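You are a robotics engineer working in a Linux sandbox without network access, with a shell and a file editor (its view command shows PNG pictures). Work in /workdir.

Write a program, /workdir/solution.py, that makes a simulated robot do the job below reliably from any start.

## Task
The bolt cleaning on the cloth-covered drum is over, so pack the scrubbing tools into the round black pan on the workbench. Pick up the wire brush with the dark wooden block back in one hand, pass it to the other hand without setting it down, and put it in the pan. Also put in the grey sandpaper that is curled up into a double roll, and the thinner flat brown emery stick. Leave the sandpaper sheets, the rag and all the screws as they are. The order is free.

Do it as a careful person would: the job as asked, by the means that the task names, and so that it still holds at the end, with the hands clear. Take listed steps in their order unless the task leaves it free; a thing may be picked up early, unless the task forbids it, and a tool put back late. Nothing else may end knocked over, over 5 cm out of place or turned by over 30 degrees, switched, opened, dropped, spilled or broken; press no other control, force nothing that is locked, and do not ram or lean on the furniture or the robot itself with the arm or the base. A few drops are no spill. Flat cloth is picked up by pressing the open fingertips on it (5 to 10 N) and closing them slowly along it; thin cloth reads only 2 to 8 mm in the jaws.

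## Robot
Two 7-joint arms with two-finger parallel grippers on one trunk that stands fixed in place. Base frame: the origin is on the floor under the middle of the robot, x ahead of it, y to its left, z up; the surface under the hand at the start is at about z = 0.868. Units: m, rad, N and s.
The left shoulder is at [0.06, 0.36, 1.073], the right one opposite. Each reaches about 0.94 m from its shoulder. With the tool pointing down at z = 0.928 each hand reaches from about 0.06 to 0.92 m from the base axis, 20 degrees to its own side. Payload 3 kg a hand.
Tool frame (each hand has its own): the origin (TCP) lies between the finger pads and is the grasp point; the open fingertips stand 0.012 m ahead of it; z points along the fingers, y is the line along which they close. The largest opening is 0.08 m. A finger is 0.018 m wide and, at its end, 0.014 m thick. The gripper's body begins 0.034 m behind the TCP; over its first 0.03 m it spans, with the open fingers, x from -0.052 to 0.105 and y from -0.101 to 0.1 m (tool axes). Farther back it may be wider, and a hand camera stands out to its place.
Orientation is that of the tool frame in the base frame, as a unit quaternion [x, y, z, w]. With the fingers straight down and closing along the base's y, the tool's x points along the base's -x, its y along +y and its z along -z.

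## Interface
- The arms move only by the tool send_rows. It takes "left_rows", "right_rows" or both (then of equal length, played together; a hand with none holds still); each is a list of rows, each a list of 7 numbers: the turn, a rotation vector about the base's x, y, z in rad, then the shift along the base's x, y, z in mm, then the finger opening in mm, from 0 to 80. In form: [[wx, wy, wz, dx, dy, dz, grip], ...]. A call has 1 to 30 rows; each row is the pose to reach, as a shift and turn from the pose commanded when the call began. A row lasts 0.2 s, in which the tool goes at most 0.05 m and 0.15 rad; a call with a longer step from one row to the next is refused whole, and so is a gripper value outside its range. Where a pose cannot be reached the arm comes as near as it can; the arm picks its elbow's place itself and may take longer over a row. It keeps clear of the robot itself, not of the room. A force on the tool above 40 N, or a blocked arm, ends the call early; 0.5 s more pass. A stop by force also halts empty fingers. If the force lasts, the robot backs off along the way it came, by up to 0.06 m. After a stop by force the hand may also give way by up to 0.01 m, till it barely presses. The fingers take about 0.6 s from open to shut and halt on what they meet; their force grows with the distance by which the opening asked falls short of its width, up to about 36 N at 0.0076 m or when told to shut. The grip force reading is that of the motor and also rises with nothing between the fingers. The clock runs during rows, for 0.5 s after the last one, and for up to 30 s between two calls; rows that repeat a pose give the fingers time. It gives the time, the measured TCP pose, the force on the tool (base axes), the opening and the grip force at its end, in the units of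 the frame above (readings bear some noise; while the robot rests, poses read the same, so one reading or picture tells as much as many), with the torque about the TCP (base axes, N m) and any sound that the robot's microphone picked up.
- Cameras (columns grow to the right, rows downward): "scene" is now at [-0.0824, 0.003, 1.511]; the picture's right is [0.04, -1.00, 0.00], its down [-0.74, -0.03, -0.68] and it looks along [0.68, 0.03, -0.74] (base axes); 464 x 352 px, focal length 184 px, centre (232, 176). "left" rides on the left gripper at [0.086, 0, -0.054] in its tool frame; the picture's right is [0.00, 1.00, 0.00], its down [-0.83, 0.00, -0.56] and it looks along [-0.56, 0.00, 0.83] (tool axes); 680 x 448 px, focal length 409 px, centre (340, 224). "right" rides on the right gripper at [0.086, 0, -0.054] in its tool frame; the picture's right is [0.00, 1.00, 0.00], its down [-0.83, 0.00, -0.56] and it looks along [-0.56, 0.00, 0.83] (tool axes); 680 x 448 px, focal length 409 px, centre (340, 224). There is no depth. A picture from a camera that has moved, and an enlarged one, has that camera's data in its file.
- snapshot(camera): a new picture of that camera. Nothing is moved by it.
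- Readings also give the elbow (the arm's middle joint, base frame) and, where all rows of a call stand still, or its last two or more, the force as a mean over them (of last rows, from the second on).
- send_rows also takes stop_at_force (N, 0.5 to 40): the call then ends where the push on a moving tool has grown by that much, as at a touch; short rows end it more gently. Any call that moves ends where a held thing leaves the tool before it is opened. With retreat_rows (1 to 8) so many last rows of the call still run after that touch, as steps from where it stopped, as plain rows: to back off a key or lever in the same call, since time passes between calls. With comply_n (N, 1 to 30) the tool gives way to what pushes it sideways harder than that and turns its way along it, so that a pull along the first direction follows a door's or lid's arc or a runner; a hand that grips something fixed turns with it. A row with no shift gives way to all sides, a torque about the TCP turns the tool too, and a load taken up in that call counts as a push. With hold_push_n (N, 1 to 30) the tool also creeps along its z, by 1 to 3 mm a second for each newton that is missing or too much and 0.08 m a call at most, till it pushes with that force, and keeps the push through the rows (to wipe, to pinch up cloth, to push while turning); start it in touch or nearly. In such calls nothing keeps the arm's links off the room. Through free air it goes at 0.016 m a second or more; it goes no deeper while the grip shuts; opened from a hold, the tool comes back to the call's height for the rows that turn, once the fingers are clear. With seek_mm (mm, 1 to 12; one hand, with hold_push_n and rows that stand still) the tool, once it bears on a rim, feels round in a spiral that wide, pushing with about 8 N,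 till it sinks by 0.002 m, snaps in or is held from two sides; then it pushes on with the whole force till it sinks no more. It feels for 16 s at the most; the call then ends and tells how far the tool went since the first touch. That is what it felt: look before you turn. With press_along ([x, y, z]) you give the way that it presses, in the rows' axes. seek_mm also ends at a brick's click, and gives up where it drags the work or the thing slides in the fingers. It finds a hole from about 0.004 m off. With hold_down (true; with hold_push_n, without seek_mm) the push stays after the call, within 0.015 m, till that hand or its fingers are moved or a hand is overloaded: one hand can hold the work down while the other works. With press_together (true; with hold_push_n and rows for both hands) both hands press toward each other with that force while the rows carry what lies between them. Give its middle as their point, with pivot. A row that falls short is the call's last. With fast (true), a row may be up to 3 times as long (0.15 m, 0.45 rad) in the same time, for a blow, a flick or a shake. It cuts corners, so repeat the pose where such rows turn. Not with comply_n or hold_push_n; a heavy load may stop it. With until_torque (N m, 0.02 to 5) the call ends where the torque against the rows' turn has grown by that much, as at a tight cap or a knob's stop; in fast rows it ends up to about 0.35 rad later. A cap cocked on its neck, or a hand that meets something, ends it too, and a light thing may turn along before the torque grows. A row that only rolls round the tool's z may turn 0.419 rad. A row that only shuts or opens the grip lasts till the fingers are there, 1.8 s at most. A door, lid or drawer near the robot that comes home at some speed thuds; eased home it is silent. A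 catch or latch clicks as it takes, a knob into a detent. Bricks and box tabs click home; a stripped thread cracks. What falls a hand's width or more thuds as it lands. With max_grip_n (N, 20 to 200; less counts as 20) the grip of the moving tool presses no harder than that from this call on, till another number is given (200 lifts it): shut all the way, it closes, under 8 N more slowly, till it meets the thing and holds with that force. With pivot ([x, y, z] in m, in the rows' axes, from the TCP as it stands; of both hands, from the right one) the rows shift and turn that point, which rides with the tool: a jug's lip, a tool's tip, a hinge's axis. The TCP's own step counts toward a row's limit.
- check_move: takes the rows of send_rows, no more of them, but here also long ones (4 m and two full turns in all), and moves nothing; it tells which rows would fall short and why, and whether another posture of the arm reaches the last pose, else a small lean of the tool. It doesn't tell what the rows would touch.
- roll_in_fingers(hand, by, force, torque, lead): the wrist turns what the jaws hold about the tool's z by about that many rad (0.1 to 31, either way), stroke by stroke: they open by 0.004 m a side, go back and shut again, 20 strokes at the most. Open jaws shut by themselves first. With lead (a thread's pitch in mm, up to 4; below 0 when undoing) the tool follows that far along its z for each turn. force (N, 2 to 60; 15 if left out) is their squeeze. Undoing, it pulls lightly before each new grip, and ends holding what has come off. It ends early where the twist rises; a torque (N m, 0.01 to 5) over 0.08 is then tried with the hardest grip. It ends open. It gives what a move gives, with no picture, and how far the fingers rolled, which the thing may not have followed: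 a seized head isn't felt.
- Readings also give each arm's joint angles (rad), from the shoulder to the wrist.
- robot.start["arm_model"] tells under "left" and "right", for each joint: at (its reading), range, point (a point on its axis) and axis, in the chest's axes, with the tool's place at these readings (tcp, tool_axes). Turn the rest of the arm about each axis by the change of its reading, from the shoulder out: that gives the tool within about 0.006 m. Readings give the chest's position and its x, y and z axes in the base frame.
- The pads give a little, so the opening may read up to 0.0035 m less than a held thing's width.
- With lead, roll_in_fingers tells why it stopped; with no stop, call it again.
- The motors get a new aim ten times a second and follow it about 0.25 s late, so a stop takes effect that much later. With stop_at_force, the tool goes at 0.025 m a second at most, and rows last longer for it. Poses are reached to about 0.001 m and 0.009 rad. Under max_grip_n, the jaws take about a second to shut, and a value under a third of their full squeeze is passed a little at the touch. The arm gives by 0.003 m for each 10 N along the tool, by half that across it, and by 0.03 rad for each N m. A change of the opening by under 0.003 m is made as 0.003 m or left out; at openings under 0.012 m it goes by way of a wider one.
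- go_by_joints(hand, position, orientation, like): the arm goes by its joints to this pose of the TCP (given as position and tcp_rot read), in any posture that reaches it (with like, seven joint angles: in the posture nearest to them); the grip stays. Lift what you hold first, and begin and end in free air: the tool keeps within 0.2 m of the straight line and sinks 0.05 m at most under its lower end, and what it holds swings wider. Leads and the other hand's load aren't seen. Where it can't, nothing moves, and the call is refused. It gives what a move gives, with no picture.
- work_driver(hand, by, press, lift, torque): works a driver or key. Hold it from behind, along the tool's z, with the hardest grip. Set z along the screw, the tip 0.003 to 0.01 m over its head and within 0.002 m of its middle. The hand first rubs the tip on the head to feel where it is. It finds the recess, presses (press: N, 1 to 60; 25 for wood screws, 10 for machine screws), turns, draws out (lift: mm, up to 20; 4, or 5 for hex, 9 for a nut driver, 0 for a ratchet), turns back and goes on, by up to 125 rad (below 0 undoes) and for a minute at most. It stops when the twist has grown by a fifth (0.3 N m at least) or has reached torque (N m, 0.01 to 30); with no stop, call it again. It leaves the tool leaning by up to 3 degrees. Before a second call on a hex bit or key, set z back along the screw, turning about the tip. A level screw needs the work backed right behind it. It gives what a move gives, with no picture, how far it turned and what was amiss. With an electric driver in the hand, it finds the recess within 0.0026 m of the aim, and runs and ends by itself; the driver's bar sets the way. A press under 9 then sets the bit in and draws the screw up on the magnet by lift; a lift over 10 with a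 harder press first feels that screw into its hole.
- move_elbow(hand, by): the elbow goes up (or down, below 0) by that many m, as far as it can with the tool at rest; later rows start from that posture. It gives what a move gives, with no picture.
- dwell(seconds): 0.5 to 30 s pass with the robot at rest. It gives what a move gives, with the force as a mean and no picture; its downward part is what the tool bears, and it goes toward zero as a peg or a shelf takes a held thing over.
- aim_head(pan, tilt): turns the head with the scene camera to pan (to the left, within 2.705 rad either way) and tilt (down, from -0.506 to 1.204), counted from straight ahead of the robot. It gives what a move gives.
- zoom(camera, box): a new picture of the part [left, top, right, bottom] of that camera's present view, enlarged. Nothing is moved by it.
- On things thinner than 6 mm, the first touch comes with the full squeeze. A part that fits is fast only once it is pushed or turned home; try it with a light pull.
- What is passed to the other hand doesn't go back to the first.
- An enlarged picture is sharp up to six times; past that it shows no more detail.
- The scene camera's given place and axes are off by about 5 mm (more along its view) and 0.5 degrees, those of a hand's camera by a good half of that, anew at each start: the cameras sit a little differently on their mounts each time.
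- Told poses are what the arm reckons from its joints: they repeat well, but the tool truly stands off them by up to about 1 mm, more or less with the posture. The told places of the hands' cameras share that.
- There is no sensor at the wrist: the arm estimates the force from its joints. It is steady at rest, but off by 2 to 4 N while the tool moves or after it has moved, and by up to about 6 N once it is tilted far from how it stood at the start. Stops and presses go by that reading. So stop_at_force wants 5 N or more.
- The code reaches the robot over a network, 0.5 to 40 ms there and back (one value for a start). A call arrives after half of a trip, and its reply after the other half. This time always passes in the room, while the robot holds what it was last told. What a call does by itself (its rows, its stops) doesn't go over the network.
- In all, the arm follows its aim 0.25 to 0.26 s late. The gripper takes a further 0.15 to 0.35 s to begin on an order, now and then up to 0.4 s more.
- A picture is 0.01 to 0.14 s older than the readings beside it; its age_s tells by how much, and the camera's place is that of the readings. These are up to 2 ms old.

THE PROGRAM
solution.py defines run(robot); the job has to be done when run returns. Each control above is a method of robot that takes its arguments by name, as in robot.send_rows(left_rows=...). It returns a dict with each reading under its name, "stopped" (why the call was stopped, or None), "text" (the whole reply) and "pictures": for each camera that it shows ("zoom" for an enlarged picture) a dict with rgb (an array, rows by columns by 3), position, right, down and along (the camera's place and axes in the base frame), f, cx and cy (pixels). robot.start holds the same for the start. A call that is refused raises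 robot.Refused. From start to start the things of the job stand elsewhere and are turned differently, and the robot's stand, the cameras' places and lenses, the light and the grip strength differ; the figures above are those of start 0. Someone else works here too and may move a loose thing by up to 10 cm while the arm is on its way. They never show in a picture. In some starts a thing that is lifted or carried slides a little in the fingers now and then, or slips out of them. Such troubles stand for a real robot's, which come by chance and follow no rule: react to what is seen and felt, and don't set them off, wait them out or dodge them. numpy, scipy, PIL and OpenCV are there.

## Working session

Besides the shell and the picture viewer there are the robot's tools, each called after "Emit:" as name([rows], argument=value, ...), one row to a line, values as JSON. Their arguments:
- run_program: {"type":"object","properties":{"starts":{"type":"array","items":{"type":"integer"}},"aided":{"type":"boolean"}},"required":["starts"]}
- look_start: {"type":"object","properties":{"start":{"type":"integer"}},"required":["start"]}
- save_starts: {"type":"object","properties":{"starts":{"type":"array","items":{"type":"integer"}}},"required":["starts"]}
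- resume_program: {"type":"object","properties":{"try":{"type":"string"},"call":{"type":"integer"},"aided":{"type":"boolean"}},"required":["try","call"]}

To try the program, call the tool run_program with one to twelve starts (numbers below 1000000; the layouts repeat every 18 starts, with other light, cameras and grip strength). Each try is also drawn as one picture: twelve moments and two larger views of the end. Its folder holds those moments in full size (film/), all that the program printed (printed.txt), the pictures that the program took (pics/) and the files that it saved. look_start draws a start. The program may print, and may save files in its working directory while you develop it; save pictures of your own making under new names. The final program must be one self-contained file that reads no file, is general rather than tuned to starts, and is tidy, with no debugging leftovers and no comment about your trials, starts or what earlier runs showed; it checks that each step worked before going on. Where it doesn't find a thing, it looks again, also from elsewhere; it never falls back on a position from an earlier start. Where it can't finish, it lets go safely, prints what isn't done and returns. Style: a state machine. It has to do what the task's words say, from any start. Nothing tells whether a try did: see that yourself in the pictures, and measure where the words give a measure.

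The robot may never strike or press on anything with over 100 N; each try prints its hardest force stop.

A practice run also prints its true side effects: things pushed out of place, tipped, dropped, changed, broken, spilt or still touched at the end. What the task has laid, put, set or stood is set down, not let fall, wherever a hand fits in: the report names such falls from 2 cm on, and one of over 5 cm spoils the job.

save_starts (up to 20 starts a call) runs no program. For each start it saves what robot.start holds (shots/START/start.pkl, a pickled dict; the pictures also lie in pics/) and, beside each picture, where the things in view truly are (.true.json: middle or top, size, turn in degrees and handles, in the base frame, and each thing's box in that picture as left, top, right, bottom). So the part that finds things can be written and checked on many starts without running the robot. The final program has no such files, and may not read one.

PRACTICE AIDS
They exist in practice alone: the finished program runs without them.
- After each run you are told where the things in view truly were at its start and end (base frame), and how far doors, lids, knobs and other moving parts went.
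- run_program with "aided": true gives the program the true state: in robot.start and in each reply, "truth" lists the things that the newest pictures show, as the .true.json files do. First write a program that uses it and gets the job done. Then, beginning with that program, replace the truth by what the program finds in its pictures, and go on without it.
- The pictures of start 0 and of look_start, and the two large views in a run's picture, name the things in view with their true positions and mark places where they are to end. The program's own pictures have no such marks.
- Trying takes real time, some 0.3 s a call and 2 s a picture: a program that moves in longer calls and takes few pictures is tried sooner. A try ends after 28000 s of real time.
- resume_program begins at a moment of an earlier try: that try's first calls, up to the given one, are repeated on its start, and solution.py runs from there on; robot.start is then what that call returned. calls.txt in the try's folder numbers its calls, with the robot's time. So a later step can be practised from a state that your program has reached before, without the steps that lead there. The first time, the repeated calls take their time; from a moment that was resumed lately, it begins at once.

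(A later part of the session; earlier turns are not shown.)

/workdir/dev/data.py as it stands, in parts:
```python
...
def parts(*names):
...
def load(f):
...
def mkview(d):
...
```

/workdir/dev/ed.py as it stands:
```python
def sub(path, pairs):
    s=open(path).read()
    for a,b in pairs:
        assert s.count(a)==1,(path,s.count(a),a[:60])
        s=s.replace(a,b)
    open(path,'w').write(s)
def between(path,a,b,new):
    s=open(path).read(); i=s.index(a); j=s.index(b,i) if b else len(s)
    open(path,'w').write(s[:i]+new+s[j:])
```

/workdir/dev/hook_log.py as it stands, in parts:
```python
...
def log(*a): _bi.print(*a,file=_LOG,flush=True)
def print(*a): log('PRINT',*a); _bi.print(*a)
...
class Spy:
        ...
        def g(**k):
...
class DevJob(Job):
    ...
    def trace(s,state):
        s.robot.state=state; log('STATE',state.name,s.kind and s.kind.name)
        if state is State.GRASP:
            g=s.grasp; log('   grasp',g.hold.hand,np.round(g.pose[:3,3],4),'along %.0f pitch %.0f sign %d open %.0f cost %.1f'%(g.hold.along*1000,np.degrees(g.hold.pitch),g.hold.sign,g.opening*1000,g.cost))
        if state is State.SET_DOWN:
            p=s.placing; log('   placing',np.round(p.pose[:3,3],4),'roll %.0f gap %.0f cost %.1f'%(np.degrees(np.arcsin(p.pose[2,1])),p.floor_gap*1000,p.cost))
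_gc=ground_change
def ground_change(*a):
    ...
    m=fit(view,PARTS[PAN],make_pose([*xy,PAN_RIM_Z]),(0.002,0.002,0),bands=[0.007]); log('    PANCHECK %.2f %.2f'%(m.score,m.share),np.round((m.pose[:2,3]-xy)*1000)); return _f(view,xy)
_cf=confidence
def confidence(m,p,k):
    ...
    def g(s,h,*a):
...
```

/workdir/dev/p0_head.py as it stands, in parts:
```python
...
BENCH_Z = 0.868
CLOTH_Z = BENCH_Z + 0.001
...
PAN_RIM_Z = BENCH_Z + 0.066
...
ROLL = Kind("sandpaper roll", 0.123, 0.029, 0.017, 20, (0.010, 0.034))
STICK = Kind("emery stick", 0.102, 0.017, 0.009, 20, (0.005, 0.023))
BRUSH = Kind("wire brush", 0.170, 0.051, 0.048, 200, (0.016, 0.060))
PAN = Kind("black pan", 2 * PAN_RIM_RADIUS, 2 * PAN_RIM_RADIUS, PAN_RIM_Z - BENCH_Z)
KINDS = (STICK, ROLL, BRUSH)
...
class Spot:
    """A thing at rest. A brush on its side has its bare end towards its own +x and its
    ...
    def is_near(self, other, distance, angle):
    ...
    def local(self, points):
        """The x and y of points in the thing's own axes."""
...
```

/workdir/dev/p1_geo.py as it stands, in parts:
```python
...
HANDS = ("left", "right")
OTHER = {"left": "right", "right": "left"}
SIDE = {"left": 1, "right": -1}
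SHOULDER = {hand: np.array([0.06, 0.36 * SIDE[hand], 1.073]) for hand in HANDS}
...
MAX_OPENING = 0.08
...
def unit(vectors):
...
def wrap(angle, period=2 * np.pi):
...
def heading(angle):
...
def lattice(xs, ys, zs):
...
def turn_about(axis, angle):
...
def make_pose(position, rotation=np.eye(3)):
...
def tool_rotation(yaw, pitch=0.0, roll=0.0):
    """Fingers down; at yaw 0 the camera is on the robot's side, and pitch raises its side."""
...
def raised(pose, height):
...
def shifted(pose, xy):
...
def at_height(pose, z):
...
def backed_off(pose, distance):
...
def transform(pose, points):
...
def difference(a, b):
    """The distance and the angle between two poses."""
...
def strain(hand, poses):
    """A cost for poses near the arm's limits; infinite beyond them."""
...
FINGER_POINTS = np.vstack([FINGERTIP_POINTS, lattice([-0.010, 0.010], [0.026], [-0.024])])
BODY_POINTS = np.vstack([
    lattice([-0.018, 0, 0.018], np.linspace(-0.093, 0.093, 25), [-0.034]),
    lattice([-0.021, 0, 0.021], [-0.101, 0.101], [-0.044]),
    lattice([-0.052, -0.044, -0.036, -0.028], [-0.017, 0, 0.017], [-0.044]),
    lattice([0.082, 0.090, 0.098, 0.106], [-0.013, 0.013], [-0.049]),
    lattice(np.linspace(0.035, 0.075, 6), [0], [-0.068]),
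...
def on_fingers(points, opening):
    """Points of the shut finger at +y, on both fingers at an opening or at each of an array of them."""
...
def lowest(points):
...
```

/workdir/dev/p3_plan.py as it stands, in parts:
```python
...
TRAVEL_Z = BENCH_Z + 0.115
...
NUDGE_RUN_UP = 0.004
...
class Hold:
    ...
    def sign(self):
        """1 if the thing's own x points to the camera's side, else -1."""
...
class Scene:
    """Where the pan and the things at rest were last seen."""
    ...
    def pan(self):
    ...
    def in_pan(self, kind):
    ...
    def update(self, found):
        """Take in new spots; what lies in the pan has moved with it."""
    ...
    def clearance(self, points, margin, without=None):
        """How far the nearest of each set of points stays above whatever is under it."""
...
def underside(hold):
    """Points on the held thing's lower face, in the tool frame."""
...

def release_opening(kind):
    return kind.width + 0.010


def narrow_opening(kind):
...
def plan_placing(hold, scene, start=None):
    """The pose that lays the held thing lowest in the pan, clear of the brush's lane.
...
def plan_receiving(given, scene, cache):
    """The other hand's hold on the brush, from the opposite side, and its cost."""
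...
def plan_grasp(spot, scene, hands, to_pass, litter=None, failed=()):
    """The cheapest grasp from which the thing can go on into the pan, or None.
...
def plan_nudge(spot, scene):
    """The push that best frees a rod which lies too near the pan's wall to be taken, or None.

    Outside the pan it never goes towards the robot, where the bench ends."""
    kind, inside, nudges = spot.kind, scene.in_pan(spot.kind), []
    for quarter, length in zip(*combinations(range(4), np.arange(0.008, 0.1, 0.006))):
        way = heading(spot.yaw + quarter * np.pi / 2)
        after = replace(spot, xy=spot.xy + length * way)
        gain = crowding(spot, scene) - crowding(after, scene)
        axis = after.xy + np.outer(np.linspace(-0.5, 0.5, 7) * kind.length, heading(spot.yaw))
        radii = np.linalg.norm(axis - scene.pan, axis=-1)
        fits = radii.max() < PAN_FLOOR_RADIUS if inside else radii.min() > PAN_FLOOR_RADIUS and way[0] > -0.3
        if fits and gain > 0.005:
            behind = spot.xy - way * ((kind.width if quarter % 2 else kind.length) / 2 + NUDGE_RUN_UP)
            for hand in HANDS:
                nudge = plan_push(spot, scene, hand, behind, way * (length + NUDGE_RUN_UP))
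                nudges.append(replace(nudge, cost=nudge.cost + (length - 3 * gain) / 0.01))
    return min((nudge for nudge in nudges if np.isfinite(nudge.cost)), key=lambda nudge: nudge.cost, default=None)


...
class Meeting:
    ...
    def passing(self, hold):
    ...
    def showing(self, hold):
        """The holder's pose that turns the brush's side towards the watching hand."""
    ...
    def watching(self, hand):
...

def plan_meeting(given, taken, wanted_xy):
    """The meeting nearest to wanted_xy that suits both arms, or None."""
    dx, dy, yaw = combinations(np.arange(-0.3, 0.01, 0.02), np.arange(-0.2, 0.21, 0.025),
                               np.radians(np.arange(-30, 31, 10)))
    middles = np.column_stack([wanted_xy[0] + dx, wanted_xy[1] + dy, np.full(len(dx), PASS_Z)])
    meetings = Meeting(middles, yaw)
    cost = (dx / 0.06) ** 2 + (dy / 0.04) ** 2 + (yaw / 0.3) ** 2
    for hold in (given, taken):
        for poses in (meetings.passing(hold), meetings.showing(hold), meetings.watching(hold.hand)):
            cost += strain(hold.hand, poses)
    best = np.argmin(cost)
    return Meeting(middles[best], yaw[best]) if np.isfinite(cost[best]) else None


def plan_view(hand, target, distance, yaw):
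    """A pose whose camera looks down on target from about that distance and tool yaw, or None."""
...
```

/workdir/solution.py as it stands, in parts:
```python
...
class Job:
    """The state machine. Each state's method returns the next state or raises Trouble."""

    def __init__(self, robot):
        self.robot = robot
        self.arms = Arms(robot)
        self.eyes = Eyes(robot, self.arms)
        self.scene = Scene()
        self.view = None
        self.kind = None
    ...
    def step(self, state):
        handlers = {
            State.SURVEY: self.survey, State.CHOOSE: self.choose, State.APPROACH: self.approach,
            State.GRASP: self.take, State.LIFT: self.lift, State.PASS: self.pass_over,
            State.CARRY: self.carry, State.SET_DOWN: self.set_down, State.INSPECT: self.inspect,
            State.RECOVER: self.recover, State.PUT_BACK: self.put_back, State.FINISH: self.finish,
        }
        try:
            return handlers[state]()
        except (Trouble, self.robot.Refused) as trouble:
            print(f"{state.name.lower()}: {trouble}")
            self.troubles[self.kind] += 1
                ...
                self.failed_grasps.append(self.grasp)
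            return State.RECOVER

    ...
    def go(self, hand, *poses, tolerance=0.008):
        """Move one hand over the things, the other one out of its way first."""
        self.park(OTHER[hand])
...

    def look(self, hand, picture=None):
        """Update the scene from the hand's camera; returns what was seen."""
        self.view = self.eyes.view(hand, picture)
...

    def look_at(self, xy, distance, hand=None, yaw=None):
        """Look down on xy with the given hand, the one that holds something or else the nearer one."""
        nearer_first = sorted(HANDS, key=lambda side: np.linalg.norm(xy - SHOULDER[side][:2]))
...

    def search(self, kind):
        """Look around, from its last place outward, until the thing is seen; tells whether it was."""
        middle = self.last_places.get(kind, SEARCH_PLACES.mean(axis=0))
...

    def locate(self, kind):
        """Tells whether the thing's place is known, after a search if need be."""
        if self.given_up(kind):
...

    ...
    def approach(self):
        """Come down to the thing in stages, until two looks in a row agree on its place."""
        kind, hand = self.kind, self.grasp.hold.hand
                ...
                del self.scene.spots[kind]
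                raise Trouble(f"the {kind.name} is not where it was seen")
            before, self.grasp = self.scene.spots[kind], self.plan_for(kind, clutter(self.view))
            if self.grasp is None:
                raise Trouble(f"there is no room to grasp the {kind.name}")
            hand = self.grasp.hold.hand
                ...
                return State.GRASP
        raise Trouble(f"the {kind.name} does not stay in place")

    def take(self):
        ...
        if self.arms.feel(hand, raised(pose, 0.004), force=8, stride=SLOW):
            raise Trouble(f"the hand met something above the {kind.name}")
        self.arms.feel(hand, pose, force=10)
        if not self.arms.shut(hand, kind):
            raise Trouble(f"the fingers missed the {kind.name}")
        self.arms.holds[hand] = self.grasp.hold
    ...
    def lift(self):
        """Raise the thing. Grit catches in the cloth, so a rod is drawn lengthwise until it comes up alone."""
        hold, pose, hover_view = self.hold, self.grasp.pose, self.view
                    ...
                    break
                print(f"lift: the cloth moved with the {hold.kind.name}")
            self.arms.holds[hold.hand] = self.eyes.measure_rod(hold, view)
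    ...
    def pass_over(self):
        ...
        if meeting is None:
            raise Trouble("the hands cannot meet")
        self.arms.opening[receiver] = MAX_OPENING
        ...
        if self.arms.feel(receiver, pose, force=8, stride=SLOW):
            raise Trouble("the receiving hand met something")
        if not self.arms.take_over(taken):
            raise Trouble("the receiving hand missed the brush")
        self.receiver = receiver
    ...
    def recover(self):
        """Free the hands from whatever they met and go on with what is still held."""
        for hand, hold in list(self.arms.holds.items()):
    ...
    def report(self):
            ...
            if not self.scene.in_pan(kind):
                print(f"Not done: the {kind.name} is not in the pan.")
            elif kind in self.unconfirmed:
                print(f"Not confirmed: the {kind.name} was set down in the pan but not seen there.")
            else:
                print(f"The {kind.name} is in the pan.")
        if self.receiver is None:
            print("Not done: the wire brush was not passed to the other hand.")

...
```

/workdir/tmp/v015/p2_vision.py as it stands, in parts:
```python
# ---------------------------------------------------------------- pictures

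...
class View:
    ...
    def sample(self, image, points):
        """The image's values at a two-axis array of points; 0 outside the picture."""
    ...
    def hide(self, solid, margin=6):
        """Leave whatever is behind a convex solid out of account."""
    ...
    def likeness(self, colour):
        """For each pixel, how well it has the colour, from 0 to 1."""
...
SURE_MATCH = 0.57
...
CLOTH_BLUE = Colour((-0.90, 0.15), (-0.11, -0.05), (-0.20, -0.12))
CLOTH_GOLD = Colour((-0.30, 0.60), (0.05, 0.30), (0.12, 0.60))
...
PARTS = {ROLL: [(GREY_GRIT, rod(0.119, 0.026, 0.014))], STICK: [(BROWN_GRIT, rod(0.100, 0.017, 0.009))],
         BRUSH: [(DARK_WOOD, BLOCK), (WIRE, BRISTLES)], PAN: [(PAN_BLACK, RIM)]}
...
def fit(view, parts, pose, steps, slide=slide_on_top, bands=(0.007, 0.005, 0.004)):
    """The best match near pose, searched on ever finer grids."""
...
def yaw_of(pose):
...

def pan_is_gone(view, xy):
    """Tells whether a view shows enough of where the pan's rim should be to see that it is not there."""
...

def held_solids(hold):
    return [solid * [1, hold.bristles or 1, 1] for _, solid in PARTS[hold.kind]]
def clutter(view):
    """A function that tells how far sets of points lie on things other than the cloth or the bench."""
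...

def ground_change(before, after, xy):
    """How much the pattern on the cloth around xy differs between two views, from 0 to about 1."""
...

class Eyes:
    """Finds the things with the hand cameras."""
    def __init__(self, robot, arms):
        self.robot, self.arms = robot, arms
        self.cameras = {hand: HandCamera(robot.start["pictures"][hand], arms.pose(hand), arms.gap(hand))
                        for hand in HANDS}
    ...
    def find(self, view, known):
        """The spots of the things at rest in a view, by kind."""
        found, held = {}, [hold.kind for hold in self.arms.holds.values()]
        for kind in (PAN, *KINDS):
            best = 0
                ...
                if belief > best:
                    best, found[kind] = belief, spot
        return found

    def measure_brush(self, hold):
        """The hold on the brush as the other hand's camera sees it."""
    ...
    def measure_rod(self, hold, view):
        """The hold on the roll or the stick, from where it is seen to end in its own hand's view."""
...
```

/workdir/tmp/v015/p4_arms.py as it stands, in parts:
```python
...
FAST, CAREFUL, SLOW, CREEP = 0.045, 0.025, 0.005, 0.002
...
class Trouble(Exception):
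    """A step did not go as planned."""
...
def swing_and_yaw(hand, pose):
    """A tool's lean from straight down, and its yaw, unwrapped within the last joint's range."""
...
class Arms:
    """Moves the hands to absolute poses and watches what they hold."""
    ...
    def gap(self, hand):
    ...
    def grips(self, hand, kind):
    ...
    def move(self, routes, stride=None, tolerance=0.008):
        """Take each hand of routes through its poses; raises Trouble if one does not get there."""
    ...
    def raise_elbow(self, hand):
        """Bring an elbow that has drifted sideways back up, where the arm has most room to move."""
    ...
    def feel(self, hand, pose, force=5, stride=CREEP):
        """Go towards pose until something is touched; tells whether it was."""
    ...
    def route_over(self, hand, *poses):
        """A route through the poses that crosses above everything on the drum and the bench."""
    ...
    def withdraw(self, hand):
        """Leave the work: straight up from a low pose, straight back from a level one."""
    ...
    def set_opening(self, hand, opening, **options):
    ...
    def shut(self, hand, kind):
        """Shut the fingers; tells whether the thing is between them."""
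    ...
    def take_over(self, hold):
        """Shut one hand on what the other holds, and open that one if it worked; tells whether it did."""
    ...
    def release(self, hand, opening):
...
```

```bash
cd /workdir && cat > dev/p5_job.py <<'EOF'
# ---------------------------------------------------------------- the job

TROUBLES_PER_HOLD = 3
TROUBLES_PER_THING = 10
TROUBLES_IN_ALL = 50
MAX_CORRECTIONS = 5
HOVER_HEIGHT = 0.06
ANYWHERE_NEAR = np.inf
CLOTH_FOLLOWS = 0.4
SEARCH_PLACES = lattice([0.35, 0.55, 0.75, 0.95], [-0.12, -0.42, 0.18], [0])[:, :2]
DRAWS_TOWARDS_ROBOT = {STICK: (0.025, 0.055, -0.03, 0.0), ROLL: (0.0, 0.03, -0.03)}
HIGHEST_RELEASE = {STICK: 0.016, ROLL: 0.016, BRUSH: 0.028}


class State(Enum):
    SURVEY = auto()
    CHOOSE = auto()
    NUDGE = auto()
    APPROACH = auto()
    GRASP = auto()
    LIFT = auto()
    SHOW = auto()
    PASS = auto()
    CARRY = auto()
    FIND_PAN = auto()
    SET_DOWN = auto()
    INSPECT = auto()
    RECOVER = auto()
    PUT_BACK = auto()
    FINISH = auto()
    END = auto()


@dataclass
class Trip:
    """What is known about one thing's way from where it was grasped to the pan."""
    origin: Spot
    meeting: Meeting = None
    placing: Placing = None
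    pan_seen: bool = False
    troubles: int = 0


def parking_pose(hand):
    return make_pose([0.58, 0.52 * SIDE[hand], BENCH_Z + 0.29], tool_rotation(0.0))


def tool_yaw(hand, pose):
    return swing_and_yaw(hand, pose)[1]


class Job:
    """The state machine. Each state's method returns the next state or raises Trouble."""

    def __init__(self, robot):
        self.robot = robot
        self.arms = Arms(robot)
        self.eyes = Eyes(robot, self.arms)
        self.scene = Scene()
        self.view = None
        self.kind = None
        self.grasp = None
        self.trip = None
        self.receiver = None
        self.crossing = None
        self.last_places = {}
        self.failed_grasps = []
        self.packed = set()
        self.unconfirmed = set()
        self.troubles = Counter()

    def run(self):
        state = State.SURVEY
        while state is not State.END and sum(self.troubles.values()) < TROUBLES_IN_ALL:
            state = self.step(state)
        self.report()

    def step(self, state):
        handlers = {
            State.SURVEY: self.survey, State.CHOOSE: self.choose, State.NUDGE: self.nudge,
            State.APPROACH: self.approach, State.GRASP: self.take, State.LIFT: self.lift,
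            State.SHOW: self.show, State.PASS: self.pass_over, State.CARRY: self.carry,
            State.FIND_PAN: self.find_pan, State.SET_DOWN: self.set_down, State.INSPECT: self.inspect,
            State.RECOVER: self.recover, State.PUT_BACK: self.put_back, State.FINISH: self.finish,
        }
        try:
            return handlers[state]()
        except (Trouble, self.robot.Refused) as trouble:
            print(f"{state.name.lower()}: {trouble}")
            self.troubles[self.kind] += 1
            if self.arms.holds:
                self.trip.troubles += 1
            if state is State.GRASP or state is State.APPROACH and isinstance(trouble, OutOfReach):
                self.failed_grasps.append(self.grasp)
            return State.RECOVER

    # ---- what the states share

    @property
    def hold(self):
        return next(iter(self.arms.holds.values()))

    def must_pass(self, kind):
        return kind is BRUSH and self.receiver is None

    def is_done(self, kind):
        """A thing that fell into the pan is still to be taken up and set down."""
        return kind in self.packed and self.scene.in_pan(kind)

    def given_up(self, kind):
        return self.troubles[kind] >= TROUBLES_PER_THING

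    def park(self, hand):
        if difference(self.arms.aim[hand], parking_pose(hand))[0] > 0.05:
            self.arms.move({hand: self.arms.route_over(hand, parking_pose(hand))}, FAST, ANYWHERE_NEAR)
            self.arms.raise_elbow(hand)

    def go(self, hand, *poses, tolerance=0.008):
        """Move one hand over the things, the other one out of its way first."""
        self.park(OTHER[hand])
        self.arms.move({hand: self.arms.route_over(hand, *poses)}, tolerance=tolerance)

    def look(self, hand, picture=None):
        """Update the scene from the hand's camera; returns what was seen."""
        self.view = self.eyes.view(hand, picture)
        found = self.eyes.find(self.view, {kind: self.scene.spots.get(kind) for kind in (PAN, self.kind)})
        self.scene.update(found)
        self.last_places.update({kind: spot.xy for kind, spot in found.items()})
        self.unconfirmed -= set(found)
        return set(found)

    def look_at(self, xy, distance, hand=None, yaw=None):
        """Look down on xy with the given hand, the one that holds something or else the nearer one."""
        nearer_first = sorted(HANDS, key=lambda side: np.linalg.norm(xy - SHOULDER[side][:2]))
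        for hand in [hand] if hand else list(self.arms.holds) or nearer_first:
            wanted_yaw = tool_yaw(hand, self.arms.aim[hand]) if yaw is None else yaw
            pose = plan_view(hand, np.array([*xy, CLOTH_Z]), distance, wanted_yaw)
            if pose is not None:
                if hand in self.arms.holds:
                    pose = carrying_pose(self.hold, pose)
                else:
                    self.arms.opening[hand] = MAX_OPENING
                self.go(hand, pose, tolerance=ANYWHERE_NEAR)
                return self.look(hand)
        return set()

    def search(self, kind):
        """Look around, from its last place outward, until the thing is seen; tells whether it was."""
        places = SEARCH_PLACES
        if kind in self.last_places:
            last = self.last_places[kind]
            ring = last + 0.13 * heading(np.radians([180, 0, -90, 90]))
            places = (last, *ring, *sorted(places, key=lambda xy: np.linalg.norm(xy - last)))
        return any(kind in self.look_at(xy, 0.36)
                   or kind in self.eyes.glimpses and kind in self.look_at(self.eyes.glimpses[kind], 0.32)
                   for xy in places)

    def locate(self, kind):
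        """Tells whether the thing's place is known, after a search if need be."""
        if self.given_up(kind):
            return False
        if kind in self.scene.spots or self.search(kind):
            return True
        self.troubles[kind] += TROUBLES_PER_THING // 2
        return False

    def expect(self, kind, seen):
        if kind not in seen:
            del self.scene.spots[kind]
            raise Trouble(f"the {kind.name} is not where it was seen")

    def plan_for(self, kind, litter=None):
        hands = [self.receiver] if kind is BRUSH and self.receiver else HANDS
        return plan_grasp(self.scene.spots[kind], self.scene, hands, self.must_pass(kind), litter,
                          self.failed_grasps)

    def let_go(self, hold):
        """Open the fingers just clear of the thing, note where it should now lie, and rise."""
        pose = self.arms.pose(hold.hand) @ hold.pose
        self.arms.release(hold.hand, self.arms.gap(hold.hand) + 0.014)
        self.scene.update({hold.kind: Spot(hold.kind, pose[:2, 3], yaw_of(pose), bristles=hold.bristles)})
        self.last_places[hold.kind] = pose[:2, 3]
        self.unconfirmed.add(hold.kind)
        self.arms.withdraw(hold.hand)

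    # ---- the states

    def survey(self):
        for hand in HANDS:
            self.look(hand, self.robot.start["pictures"][hand])
        for kind in (PAN, *KINDS):
            self.locate(kind)
        return State.CHOOSE

    def choose(self):
        """Pick the next thing. The crossing is where the drum meets the bench, on the brush's way to the pan."""
        if not self.locate(PAN):
            return State.FINISH
        if self.crossing is None and BRUSH in self.scene.spots:
            self.crossing = 0.65 * self.scene.spots[BRUSH].xy + 0.35 * self.scene.pan
        for kind in KINDS:
            if not self.is_done(kind) and self.locate(kind):
                self.kind, self.grasp = kind, self.plan_for(kind)
                if self.grasp is not None:
                    return State.APPROACH
                if kind is not BRUSH and plan_nudge(self.scene.spots[kind], self.scene) is not None:
                    return State.NUDGE
        return State.FINISH

    def nudge(self):
        """Push a rod away from the pan's wall, and look where it has gone."""
        kind = self.kind
        self.troubles[kind] += 1
        self.expect(kind, self.look_at(self.scene.spots[kind].xy, 0.28))
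        nudge = plan_nudge(self.scene.spots[kind], self.scene)
        if nudge is not None:
            hand = nudge.hand
            self.arms.set_opening(hand, nudge.opening)
            self.go(hand, raised(nudge.pose, HOVER_HEIGHT))
            if not self.arms.feel(hand, nudge.pose, force=6, stride=SLOW):
                self.arms.feel(hand, shifted(nudge.pose, nudge.shift), force=8, stride=SLOW)
                self.arms.move({hand: [shifted(self.arms.aim[hand], -NUDGE_RUN_UP * unit(nudge.shift))]})
            self.look_at(self.scene.spots[kind].xy + nudge.shift, 0.28, hand)
        return State.CHOOSE

    def approach(self):
        """Come down to the thing in stages, until two looks in a row agree on its place."""
        kind, hand = self.kind, self.grasp.hold.hand
        self.expect(kind, self.look_at(self.scene.spots[kind].xy, 0.26, hand, tool_yaw(hand, self.grasp.pose)))
        for _ in range(MAX_CORRECTIONS):
            before, grasp = self.scene.spots[kind], self.plan_for(kind, clutter(self.view))
            if grasp is None:
                raise Trouble(f"there is no room to grasp the {kind.name}")
            self.grasp, hand = grasp, grasp.hold.hand
            self.arms.opening[hand] = grasp.opening
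            self.go(hand, raised(grasp.pose, HOVER_HEIGHT))
            self.expect(kind, self.look(hand))
            now = self.scene.spots[kind]
            if now.is_near(before, 0.008, 0.1):
                now = replace(before, xy=now.xy, yaw=before.yaw + wrap(now.yaw - before.yaw, np.pi))
                self.grasp = replace(grasp, pose=now.pose @ np.linalg.inv(before.pose) @ grasp.pose)
                return State.GRASP
        raise Trouble(f"the {kind.name} does not stay in place")

    def take(self):
        kind, grasp, hand = self.kind, self.grasp, self.grasp.hold.hand
        if self.arms.feel(hand, raised(grasp.pose, grasp.headroom + 0.005), force=8, stride=SLOW):
            raise Trouble(f"the hand met something above the {kind.name}")
        self.arms.feel(hand, raised(grasp.pose, grasp.headroom), force=8)
        if grasp.headroom > 0.001:
            self.arms.set_opening(hand, narrow_opening(kind), max_grip_n=kind.squeeze)
            self.arms.feel(hand, grasp.pose, force=8, stride=CREEP / 2)
        if not self.arms.shut(hand, kind):
            raise Trouble(f"the fingers missed the {kind.name}")
        self.arms.holds[hand] = grasp.hold
        self.trip = Trip(self.scene.spots.pop(kind))
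        self.packed.discard(kind)
        return State.LIFT

    def lift(self):
        hold = self.hold
        if hold.kind is not BRUSH and lies_on_cloth(self.view, self.trip.origin):
            self.free_from_cloth(hold, self.view)
        else:
            self.arms.move({hold.hand: [raised(self.grasp.pose, 0.03)]}, stride=2 * SLOW)
        self.arms.withdraw(hold.hand)
        return State.SHOW if hold.kind is BRUSH else State.CARRY

    def free_from_cloth(self, hold, view_before):
        """Grit catches in the cloth, so a rod is drawn lengthwise until it comes up alone."""
        origin, pose = self.trip.origin, self.grasp.pose
        view_before.hide(transform(origin.pose, held_solids(hold)[0]), margin=10)
        towards_robot = heading(origin.yaw) * -np.sign(heading(origin.yaw) @ origin.xy)
        for draw in DRAWS_TOWARDS_ROBOT[hold.kind]:
            drawn = raised(shifted(pose, draw * towards_robot), 0.012)
            if draw == 0 or is_clear(hold, drawn, self.scene):
                low = at_height(self.arms.aim[hold.hand], min(self.arms.aim[hold.hand][2, 3], pose[2, 3] + 0.004))
                self.arms.move({hold.hand: [low, drawn]}, stride=SLOW)
                self.arms.move({hold.hand: [raised(drawn, 0.035)]}, stride=2 * SLOW)
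                if cloth_change(view_before, self.eyes.view(hold.hand), origin.xy) < CLOTH_FOLLOWS:
                    return
                print(f"lift: the cloth moved with the {hold.kind.name}")

    def show(self):
        """Show the brush to the other hand's camera, to see how it lies in the fingers."""
        hold, trip, watcher = self.hold, self.trip, OTHER[self.hold.hand]
        if trip.meeting is None:
            holds = [hold, plan_receiving(hold, self.scene, {})[0] or hold] if self.must_pass(BRUSH) else [hold]
            trip.meeting = plan_meeting(holds, trip.origin.xy if self.crossing is None else self.crossing)
        if trip.meeting is None:
            raise Trouble("the hands cannot meet")
        self.arms.opening[watcher] = MAX_OPENING
        self.arms.move({hold.hand: [trip.meeting.showing(hold)], watcher: [trip.meeting.watching(watcher)]},
                       tolerance=0.03)
        self.arms.holds[hold.hand] = self.eyes.measure_brush(hold)
        return State.PASS if self.must_pass(BRUSH) else State.CARRY

    def pass_over(self):
        """The other hand takes the brush from the opposite side, and the first one lets go."""
        given, meeting = self.hold, self.trip.meeting
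        giver, receiver = given.hand, OTHER[given.hand]
        taken = plan_receiving(given, self.scene, {})[0]
        if taken is None:
            raise Trouble("the other hand finds no hold on the brush")
        pose = meeting.passing(taken)
        self.arms.move({giver: [meeting.passing(given)], receiver: [backed_off(pose, 0.10)]})
        self.arms.move({receiver: [backed_off(pose, 0.05)]})
        if self.arms.feel(receiver, pose, force=8, stride=SLOW):
            raise Trouble("the receiving hand met something")
        if not self.arms.take_over(taken):
            raise Trouble("the receiving hand missed the brush")
        self.receiver = receiver
        self.arms.move({giver: [backed_off(self.arms.aim[giver], 0.07), meeting.watching(giver)]}, tolerance=0.03)
        return State.SHOW

    def carry(self):
        """Bring the thing, low over drum and bench, above its place, and see that the pan is under it."""
        hold, trip = self.hold, self.trip
        trip.placing = self.place_in_pan()
        above = carrying_pose(hold, trip.placing.pose)
        self.go(hold.hand, *self.turning_place(hold, above), above, tolerance=0.015)
        view = self.eyes.view(hold.hand)
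        if pan_offset(view, self.scene.pan) > (0.016 if trip.pan_seen else 0.008):
            if trip.pan_seen:
                raise Trouble("the pan is not under the hand")
            return State.FIND_PAN
        if hold.kind is not BRUSH:
            self.arms.holds[hold.hand] = self.eyes.measure_rod(hold, view)
            if self.hold is not hold:
                trip.placing = self.place_in_pan()
        return State.SET_DOWN

    def place_in_pan(self):
        placing = plan_placing(self.hold, self.scene, self.arms.aim[self.hold.hand])
        if not np.isfinite(placing.cost):
            raise Trouble(f"there is no place in reach for the {self.kind.name}")
        return placing

    def turning_place(self, hold, above):
        """A waypoint over the crossing, if it is on the way and in reach: there the thing is already
        turned as it is to lie, and from there it passes over the bench rather than the floor."""
        xy = self.arms.aim[hold.hand][:2, 3]
        if self.crossing is None or np.linalg.norm(xy - self.scene.pan) < np.linalg.norm(xy - self.crossing):
            return []
        pose = shifted(above, self.crossing - (above @ hold.pose)[:2, 3])
        return [pose] if strain(hold.hand, pose) < 2 else []

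    def find_pan(self):
        """Look at the pan and what is in it from higher up."""
        if PAN not in self.look_at(self.scene.pan, 0.30) and not self.search(PAN):
            del self.scene.spots[PAN]
            return State.PUT_BACK
        self.trip.pan_seen = True
        return State.CARRY

    def set_down(self):
        hold, placing = self.hold, self.trip.placing
        above = carrying_pose(hold, placing.pose)
        self.arms.move({hold.hand: [above, raised(above, -0.015)]}, tolerance=0.015)
        if not self.arms.feel(hold.hand, raised(placing.pose, 0.008), force=6, stride=SLOW):
            last_height = -placing.floor_gap - 0.004 if hold.kind is BRUSH else 0.001
            self.arms.feel(hold.hand, raised(placing.pose, last_height))
        height = self.arms.pose(hold.hand)[2, 3] - placing.pose[2, 3] + placing.floor_gap
        if height > max(HIGHEST_RELEASE[hold.kind], placing.floor_gap + 0.004):
            raise Trouble(f"the {hold.kind.name} was stopped {height:.3f} m above the pan's floor")
        self.packed.add(hold.kind)
        self.let_go(hold)
        return State.INSPECT

    def inspect(self):
        """See that the thing lies in the pan, from another side too if need be."""
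        hand = min(HANDS, key=lambda side: np.linalg.norm(self.arms.aim[side][:2, 3] - self.scene.pan))
        yaw = tool_yaw(hand, self.arms.aim[hand])
        if not any(self.kind in self.look_at(self.scene.pan, distance, hand, yaw + turn)
                   for distance, turn in ((0.28, 0), (0.34, np.pi / 2))):
            self.search(self.kind)
        return State.CHOOSE

    def recover(self):
        """Free the hands from whatever they met and go on with what is still held."""
        for hand, hold in list(self.arms.holds.items()):
            if not self.arms.grips(hand, hold.kind):
                del self.arms.holds[hand]
                self.last_places[hold.kind] = self.arms.pose(hand)[:2, 3]
        for hand in HANDS:
            if hand not in self.arms.holds and self.arms.opening[hand] == 0:
                self.arms.set_opening(hand, max(self.kind.width, self.arms.gap(hand)) + 0.014)
        for hand in sorted(HANDS, key=lambda side: side in self.arms.holds):
            self.arms.withdraw(hand)
            self.arms.raise_elbow(hand)
        if not self.arms.holds:
            return State.CHOOSE
        if self.trip.troubles >= TROUBLES_PER_HOLD or PAN not in self.scene.spots:
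            return State.PUT_BACK
        return State.SHOW if self.kind is BRUSH else State.FIND_PAN

    def put_back(self):
        """Set the held thing down where it was taken from or, if that keeps failing, right below."""
        hold = self.hold
        turns = make_pose([0, 0, 0], turn_about("z", [0, np.pi]))
        poses = self.trip.origin.pose @ turns @ np.linalg.inv(hold.pose)
        pose = poses[np.argmin(strain(hold.hand, poses))]
        if self.trip.troubles < TROUBLES_PER_HOLD + 2:
            self.go(hold.hand, carrying_pose(hold, pose), tolerance=ANYWHERE_NEAR)
        self.arms.feel(hold.hand, at_height(self.arms.aim[hold.hand], pose[2, 3]), force=8, stride=SLOW)
        self.let_go(hold)
        return State.CHOOSE

    def finish(self):
        for hand in HANDS:
            self.park(hand)
        return State.END

    def report(self):
        for kind in KINDS:
            if not self.scene.in_pan(kind):
                print(f"Not done: the {kind.name} is not in the pan.")
            elif kind not in self.packed:
                print(f"Not done: the {kind.name} fell into the pan and could not be taken up and set down.")
            elif kind in self.unconfirmed:
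                print(f"Not confirmed: the {kind.name} was set down in the pan but not seen there.")
            else:
                print(f"The {kind.name} is in the pan.")
        if self.receiver is None:
            print("Not done: the wire brush was not passed to the other hand.")


def run(robot):
    Job(robot).run()
EOF
python3 - <<'EOF'
exec(open('/workdir/dev/ed.py').read())
P='/workdir/dev/p3_plan.py'
sub(P,[('''def release_opening(kind):''','''def carrying_pose(hold, pose):
    """The pose, raised as far as it takes for the hand and the held thing to pass over the pan's rim."""
    lacking = PAN_RIM_Z + 0.02 - lowest(transform(pose, underside(hold)))
    return raised(pose, max(lacking, TRAVEL_Z - pose[2, 3], 0))


def is_clear(hold, pose, scene):
    points = np.vstack([BODY_POINTS, on_fingers(FINGER_POINTS, hold.kind.width), underside(hold)])
    return scene.clearance(transform(pose, points), 0.003) > 0


def release_opening(kind):'''),
('def plan_meeting(given, taken, wanted_xy):','def plan_meeting(holds, wanted_xy):'),
('''    for hold in (given, taken):
        for poses in (meetings.passing(hold), meetings.showing(hold), meetings.watching(hold.hand)):
            cost += strain(hold.hand, poses)
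''','''    for hand in HANDS:
        cost += strain(hand, meetings.watching(hand))
    for hold in holds:
        cost += strain(hold.hand, meetings.passing(hold)) + strain(hold.hand, meetings.showing(hold))
''')])
V='/workdir/dev/p2_vision.py'
between(V,'def pan_is_gone','def held_solids','''def pan_offset(view, xy):
    """How far from xy the pan stands, by the part of its rim that a close view shows; infinite if it shows none."""
    match = fit(view, PARTS[PAN], make_pose([*xy, PAN_RIM_Z]), (0.005, 0.005, 0))
    return np.linalg.norm(match.pose[:2, 3] - xy) if match.share > 0.06 and match.score > 0.35 else np.inf


''')
between(V,'def ground_change','class Eyes','''def lies_on_cloth(view, spot):
    points = transform(spot.pose, lattice(np.linspace(-0.07, 0.07, 15), [-0.03, -0.02, 0.02, 0.03], [0]))[None]
    cloth = np.maximum(view.likeness(CLOTH_BLUE), view.likeness(CLOTH_GOLD)) * view.visible
    return view.sample(cloth, points).sum() > 0.4 * view.sample(view.visible, points).sum()


def cloth_change(before, after, xy):
    """How much the pattern on the cloth around xy differs between two views, from 0 to about 1."""
    cells = np.arange(-0.12, 0.12, 0.0015)
    points = lattice(xy[0] + cells, xy[1] + cells, [CLOTH_Z]).reshape(len(cells), -1, 3)
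    blue = np.float32(before.sample(before.likeness(CLOTH_BLUE), points) > 0.5)
    cloth = cv2.morphologyEx(cv2.medianBlur(blue, 5), cv2.MORPH_CLOSE, np.ones((17, 17)))
    sight = cloth * before.sample(before.visible, points) * after.sample(after.visible, points)
    a, b = (cv2.GaussianBlur(view.sample(view.likeness(CLOTH_GOLD), points) * sight, (0, 0), 1.5)
            for view in (before, after))
    return np.abs(a - b).sum() / (a.sum() + b.sum() + 60)


''')
sub(V,[('''        self.robot, self.arms = robot, arms
''','''        self.robot, self.arms, self.glimpses = robot, arms, {}
'''),
('''        """The spots of the things at rest in a view, by kind."""
        found, held = {}, [hold.kind for hold in self.arms.holds.values()]
''','''        """The spots of the things at rest in a view, by kind. Those seen only in part go into glimpses."""
        found, self.glimpses, held = {}, {}, [hold.kind for hold in self.arms.holds.values()]
'''),
('''                    best, found[kind] = belief, spot
''','''                    best, found[kind] = belief, spot
                elif match.score > SURE_MATCH and match.share > 0.3:
                    self.glimpses[kind] = spot.xy
''')])
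H='/workdir/dev/hook_log.py'
between(H,'_gc=ground_change','_cf=confidence','''def cloth_change(*a,_f=cloth_change):
    r=_f(*a); log('    GROUND %.2f'%r); return r
def lies_on_cloth(*a,_f=lies_on_cloth):
    r=_f(*a); log('    ONCLOTH',r); return r
def pan_offset(view,xy,_f=pan_offset):
    m=fit(view,PARTS[PAN],make_pose([*xy,PAN_RIM_Z]),(0.005,0.005,0)); log('    PANCHECK %.2f %.2f'%(m.score,m.share),np.round((m.pose[:2,3]-xy)*1000)); return _f(view,xy)
def plan_nudge(*a,_f=plan_nudge):
    r=_f(*a); log('    NUDGE',np.round(a[0].local(a[1].pan)*1000),r and (r.hand,np.round(r.shift*1000),r.opening,np.round(r.pose[:3,2],2))); return r
''')
sub(H,[('p=s.placing;','p=s.trip.placing;'),("open %.0f cost %.1f'%(","open %.0f cost %.1f lean %.0f head %.1f'%("),("g.opening*1000,g.cost))","g.opening*1000,g.cost,np.degrees(np.arcsin(g.pose[2,1])),g.headroom*1000))")])
EOF
./build.sh dev
cat > dev/tpan.py <<'EOF'
import sys; sys.path.insert(0,'/workdir/dev')
from data import *
parts('p0_head','p1_geo','p2_vision')
import re
rng=np.random.default_rng(0); E=[]
for run in sorted(glob.glob('/workdir/runs/015*')):
    for l in open(run+'/log.txt'):
        m=re.match(r'\s+SEE black pan \[(.*?)\]',l)
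        if m: xy=np.array(m[1].split(),float)
        m=re.search(r'PIC (v\d+_SET_DOWN_.)',l)
        if m:
            v=mkview(load(f'{run}/{m[1]}.pkl'))
            E.append([pan_offset(v,xy)]+[np.mean([pan_offset(v,xy+r*heading(a))<0.008 for a in np.arange(12)*np.pi/6]) for r in(0.004,0.012,0.02,0.03,0.05,0.08)])
E=np.array(E); print(np.round(E[:,0]*1000)); print(E[:,1:].mean(0))
EOF
python3 dev/tpan.py
```

```text
[3. 3. 4. 3. 2. 1. 5. 1. 2. 2. 1. 3. 1. 4. 1. 2. 0. 1. 3. 3. 2. 3. 1.]
[0.97101449 0.01086957 0.         0.         0.         0.        ]
```

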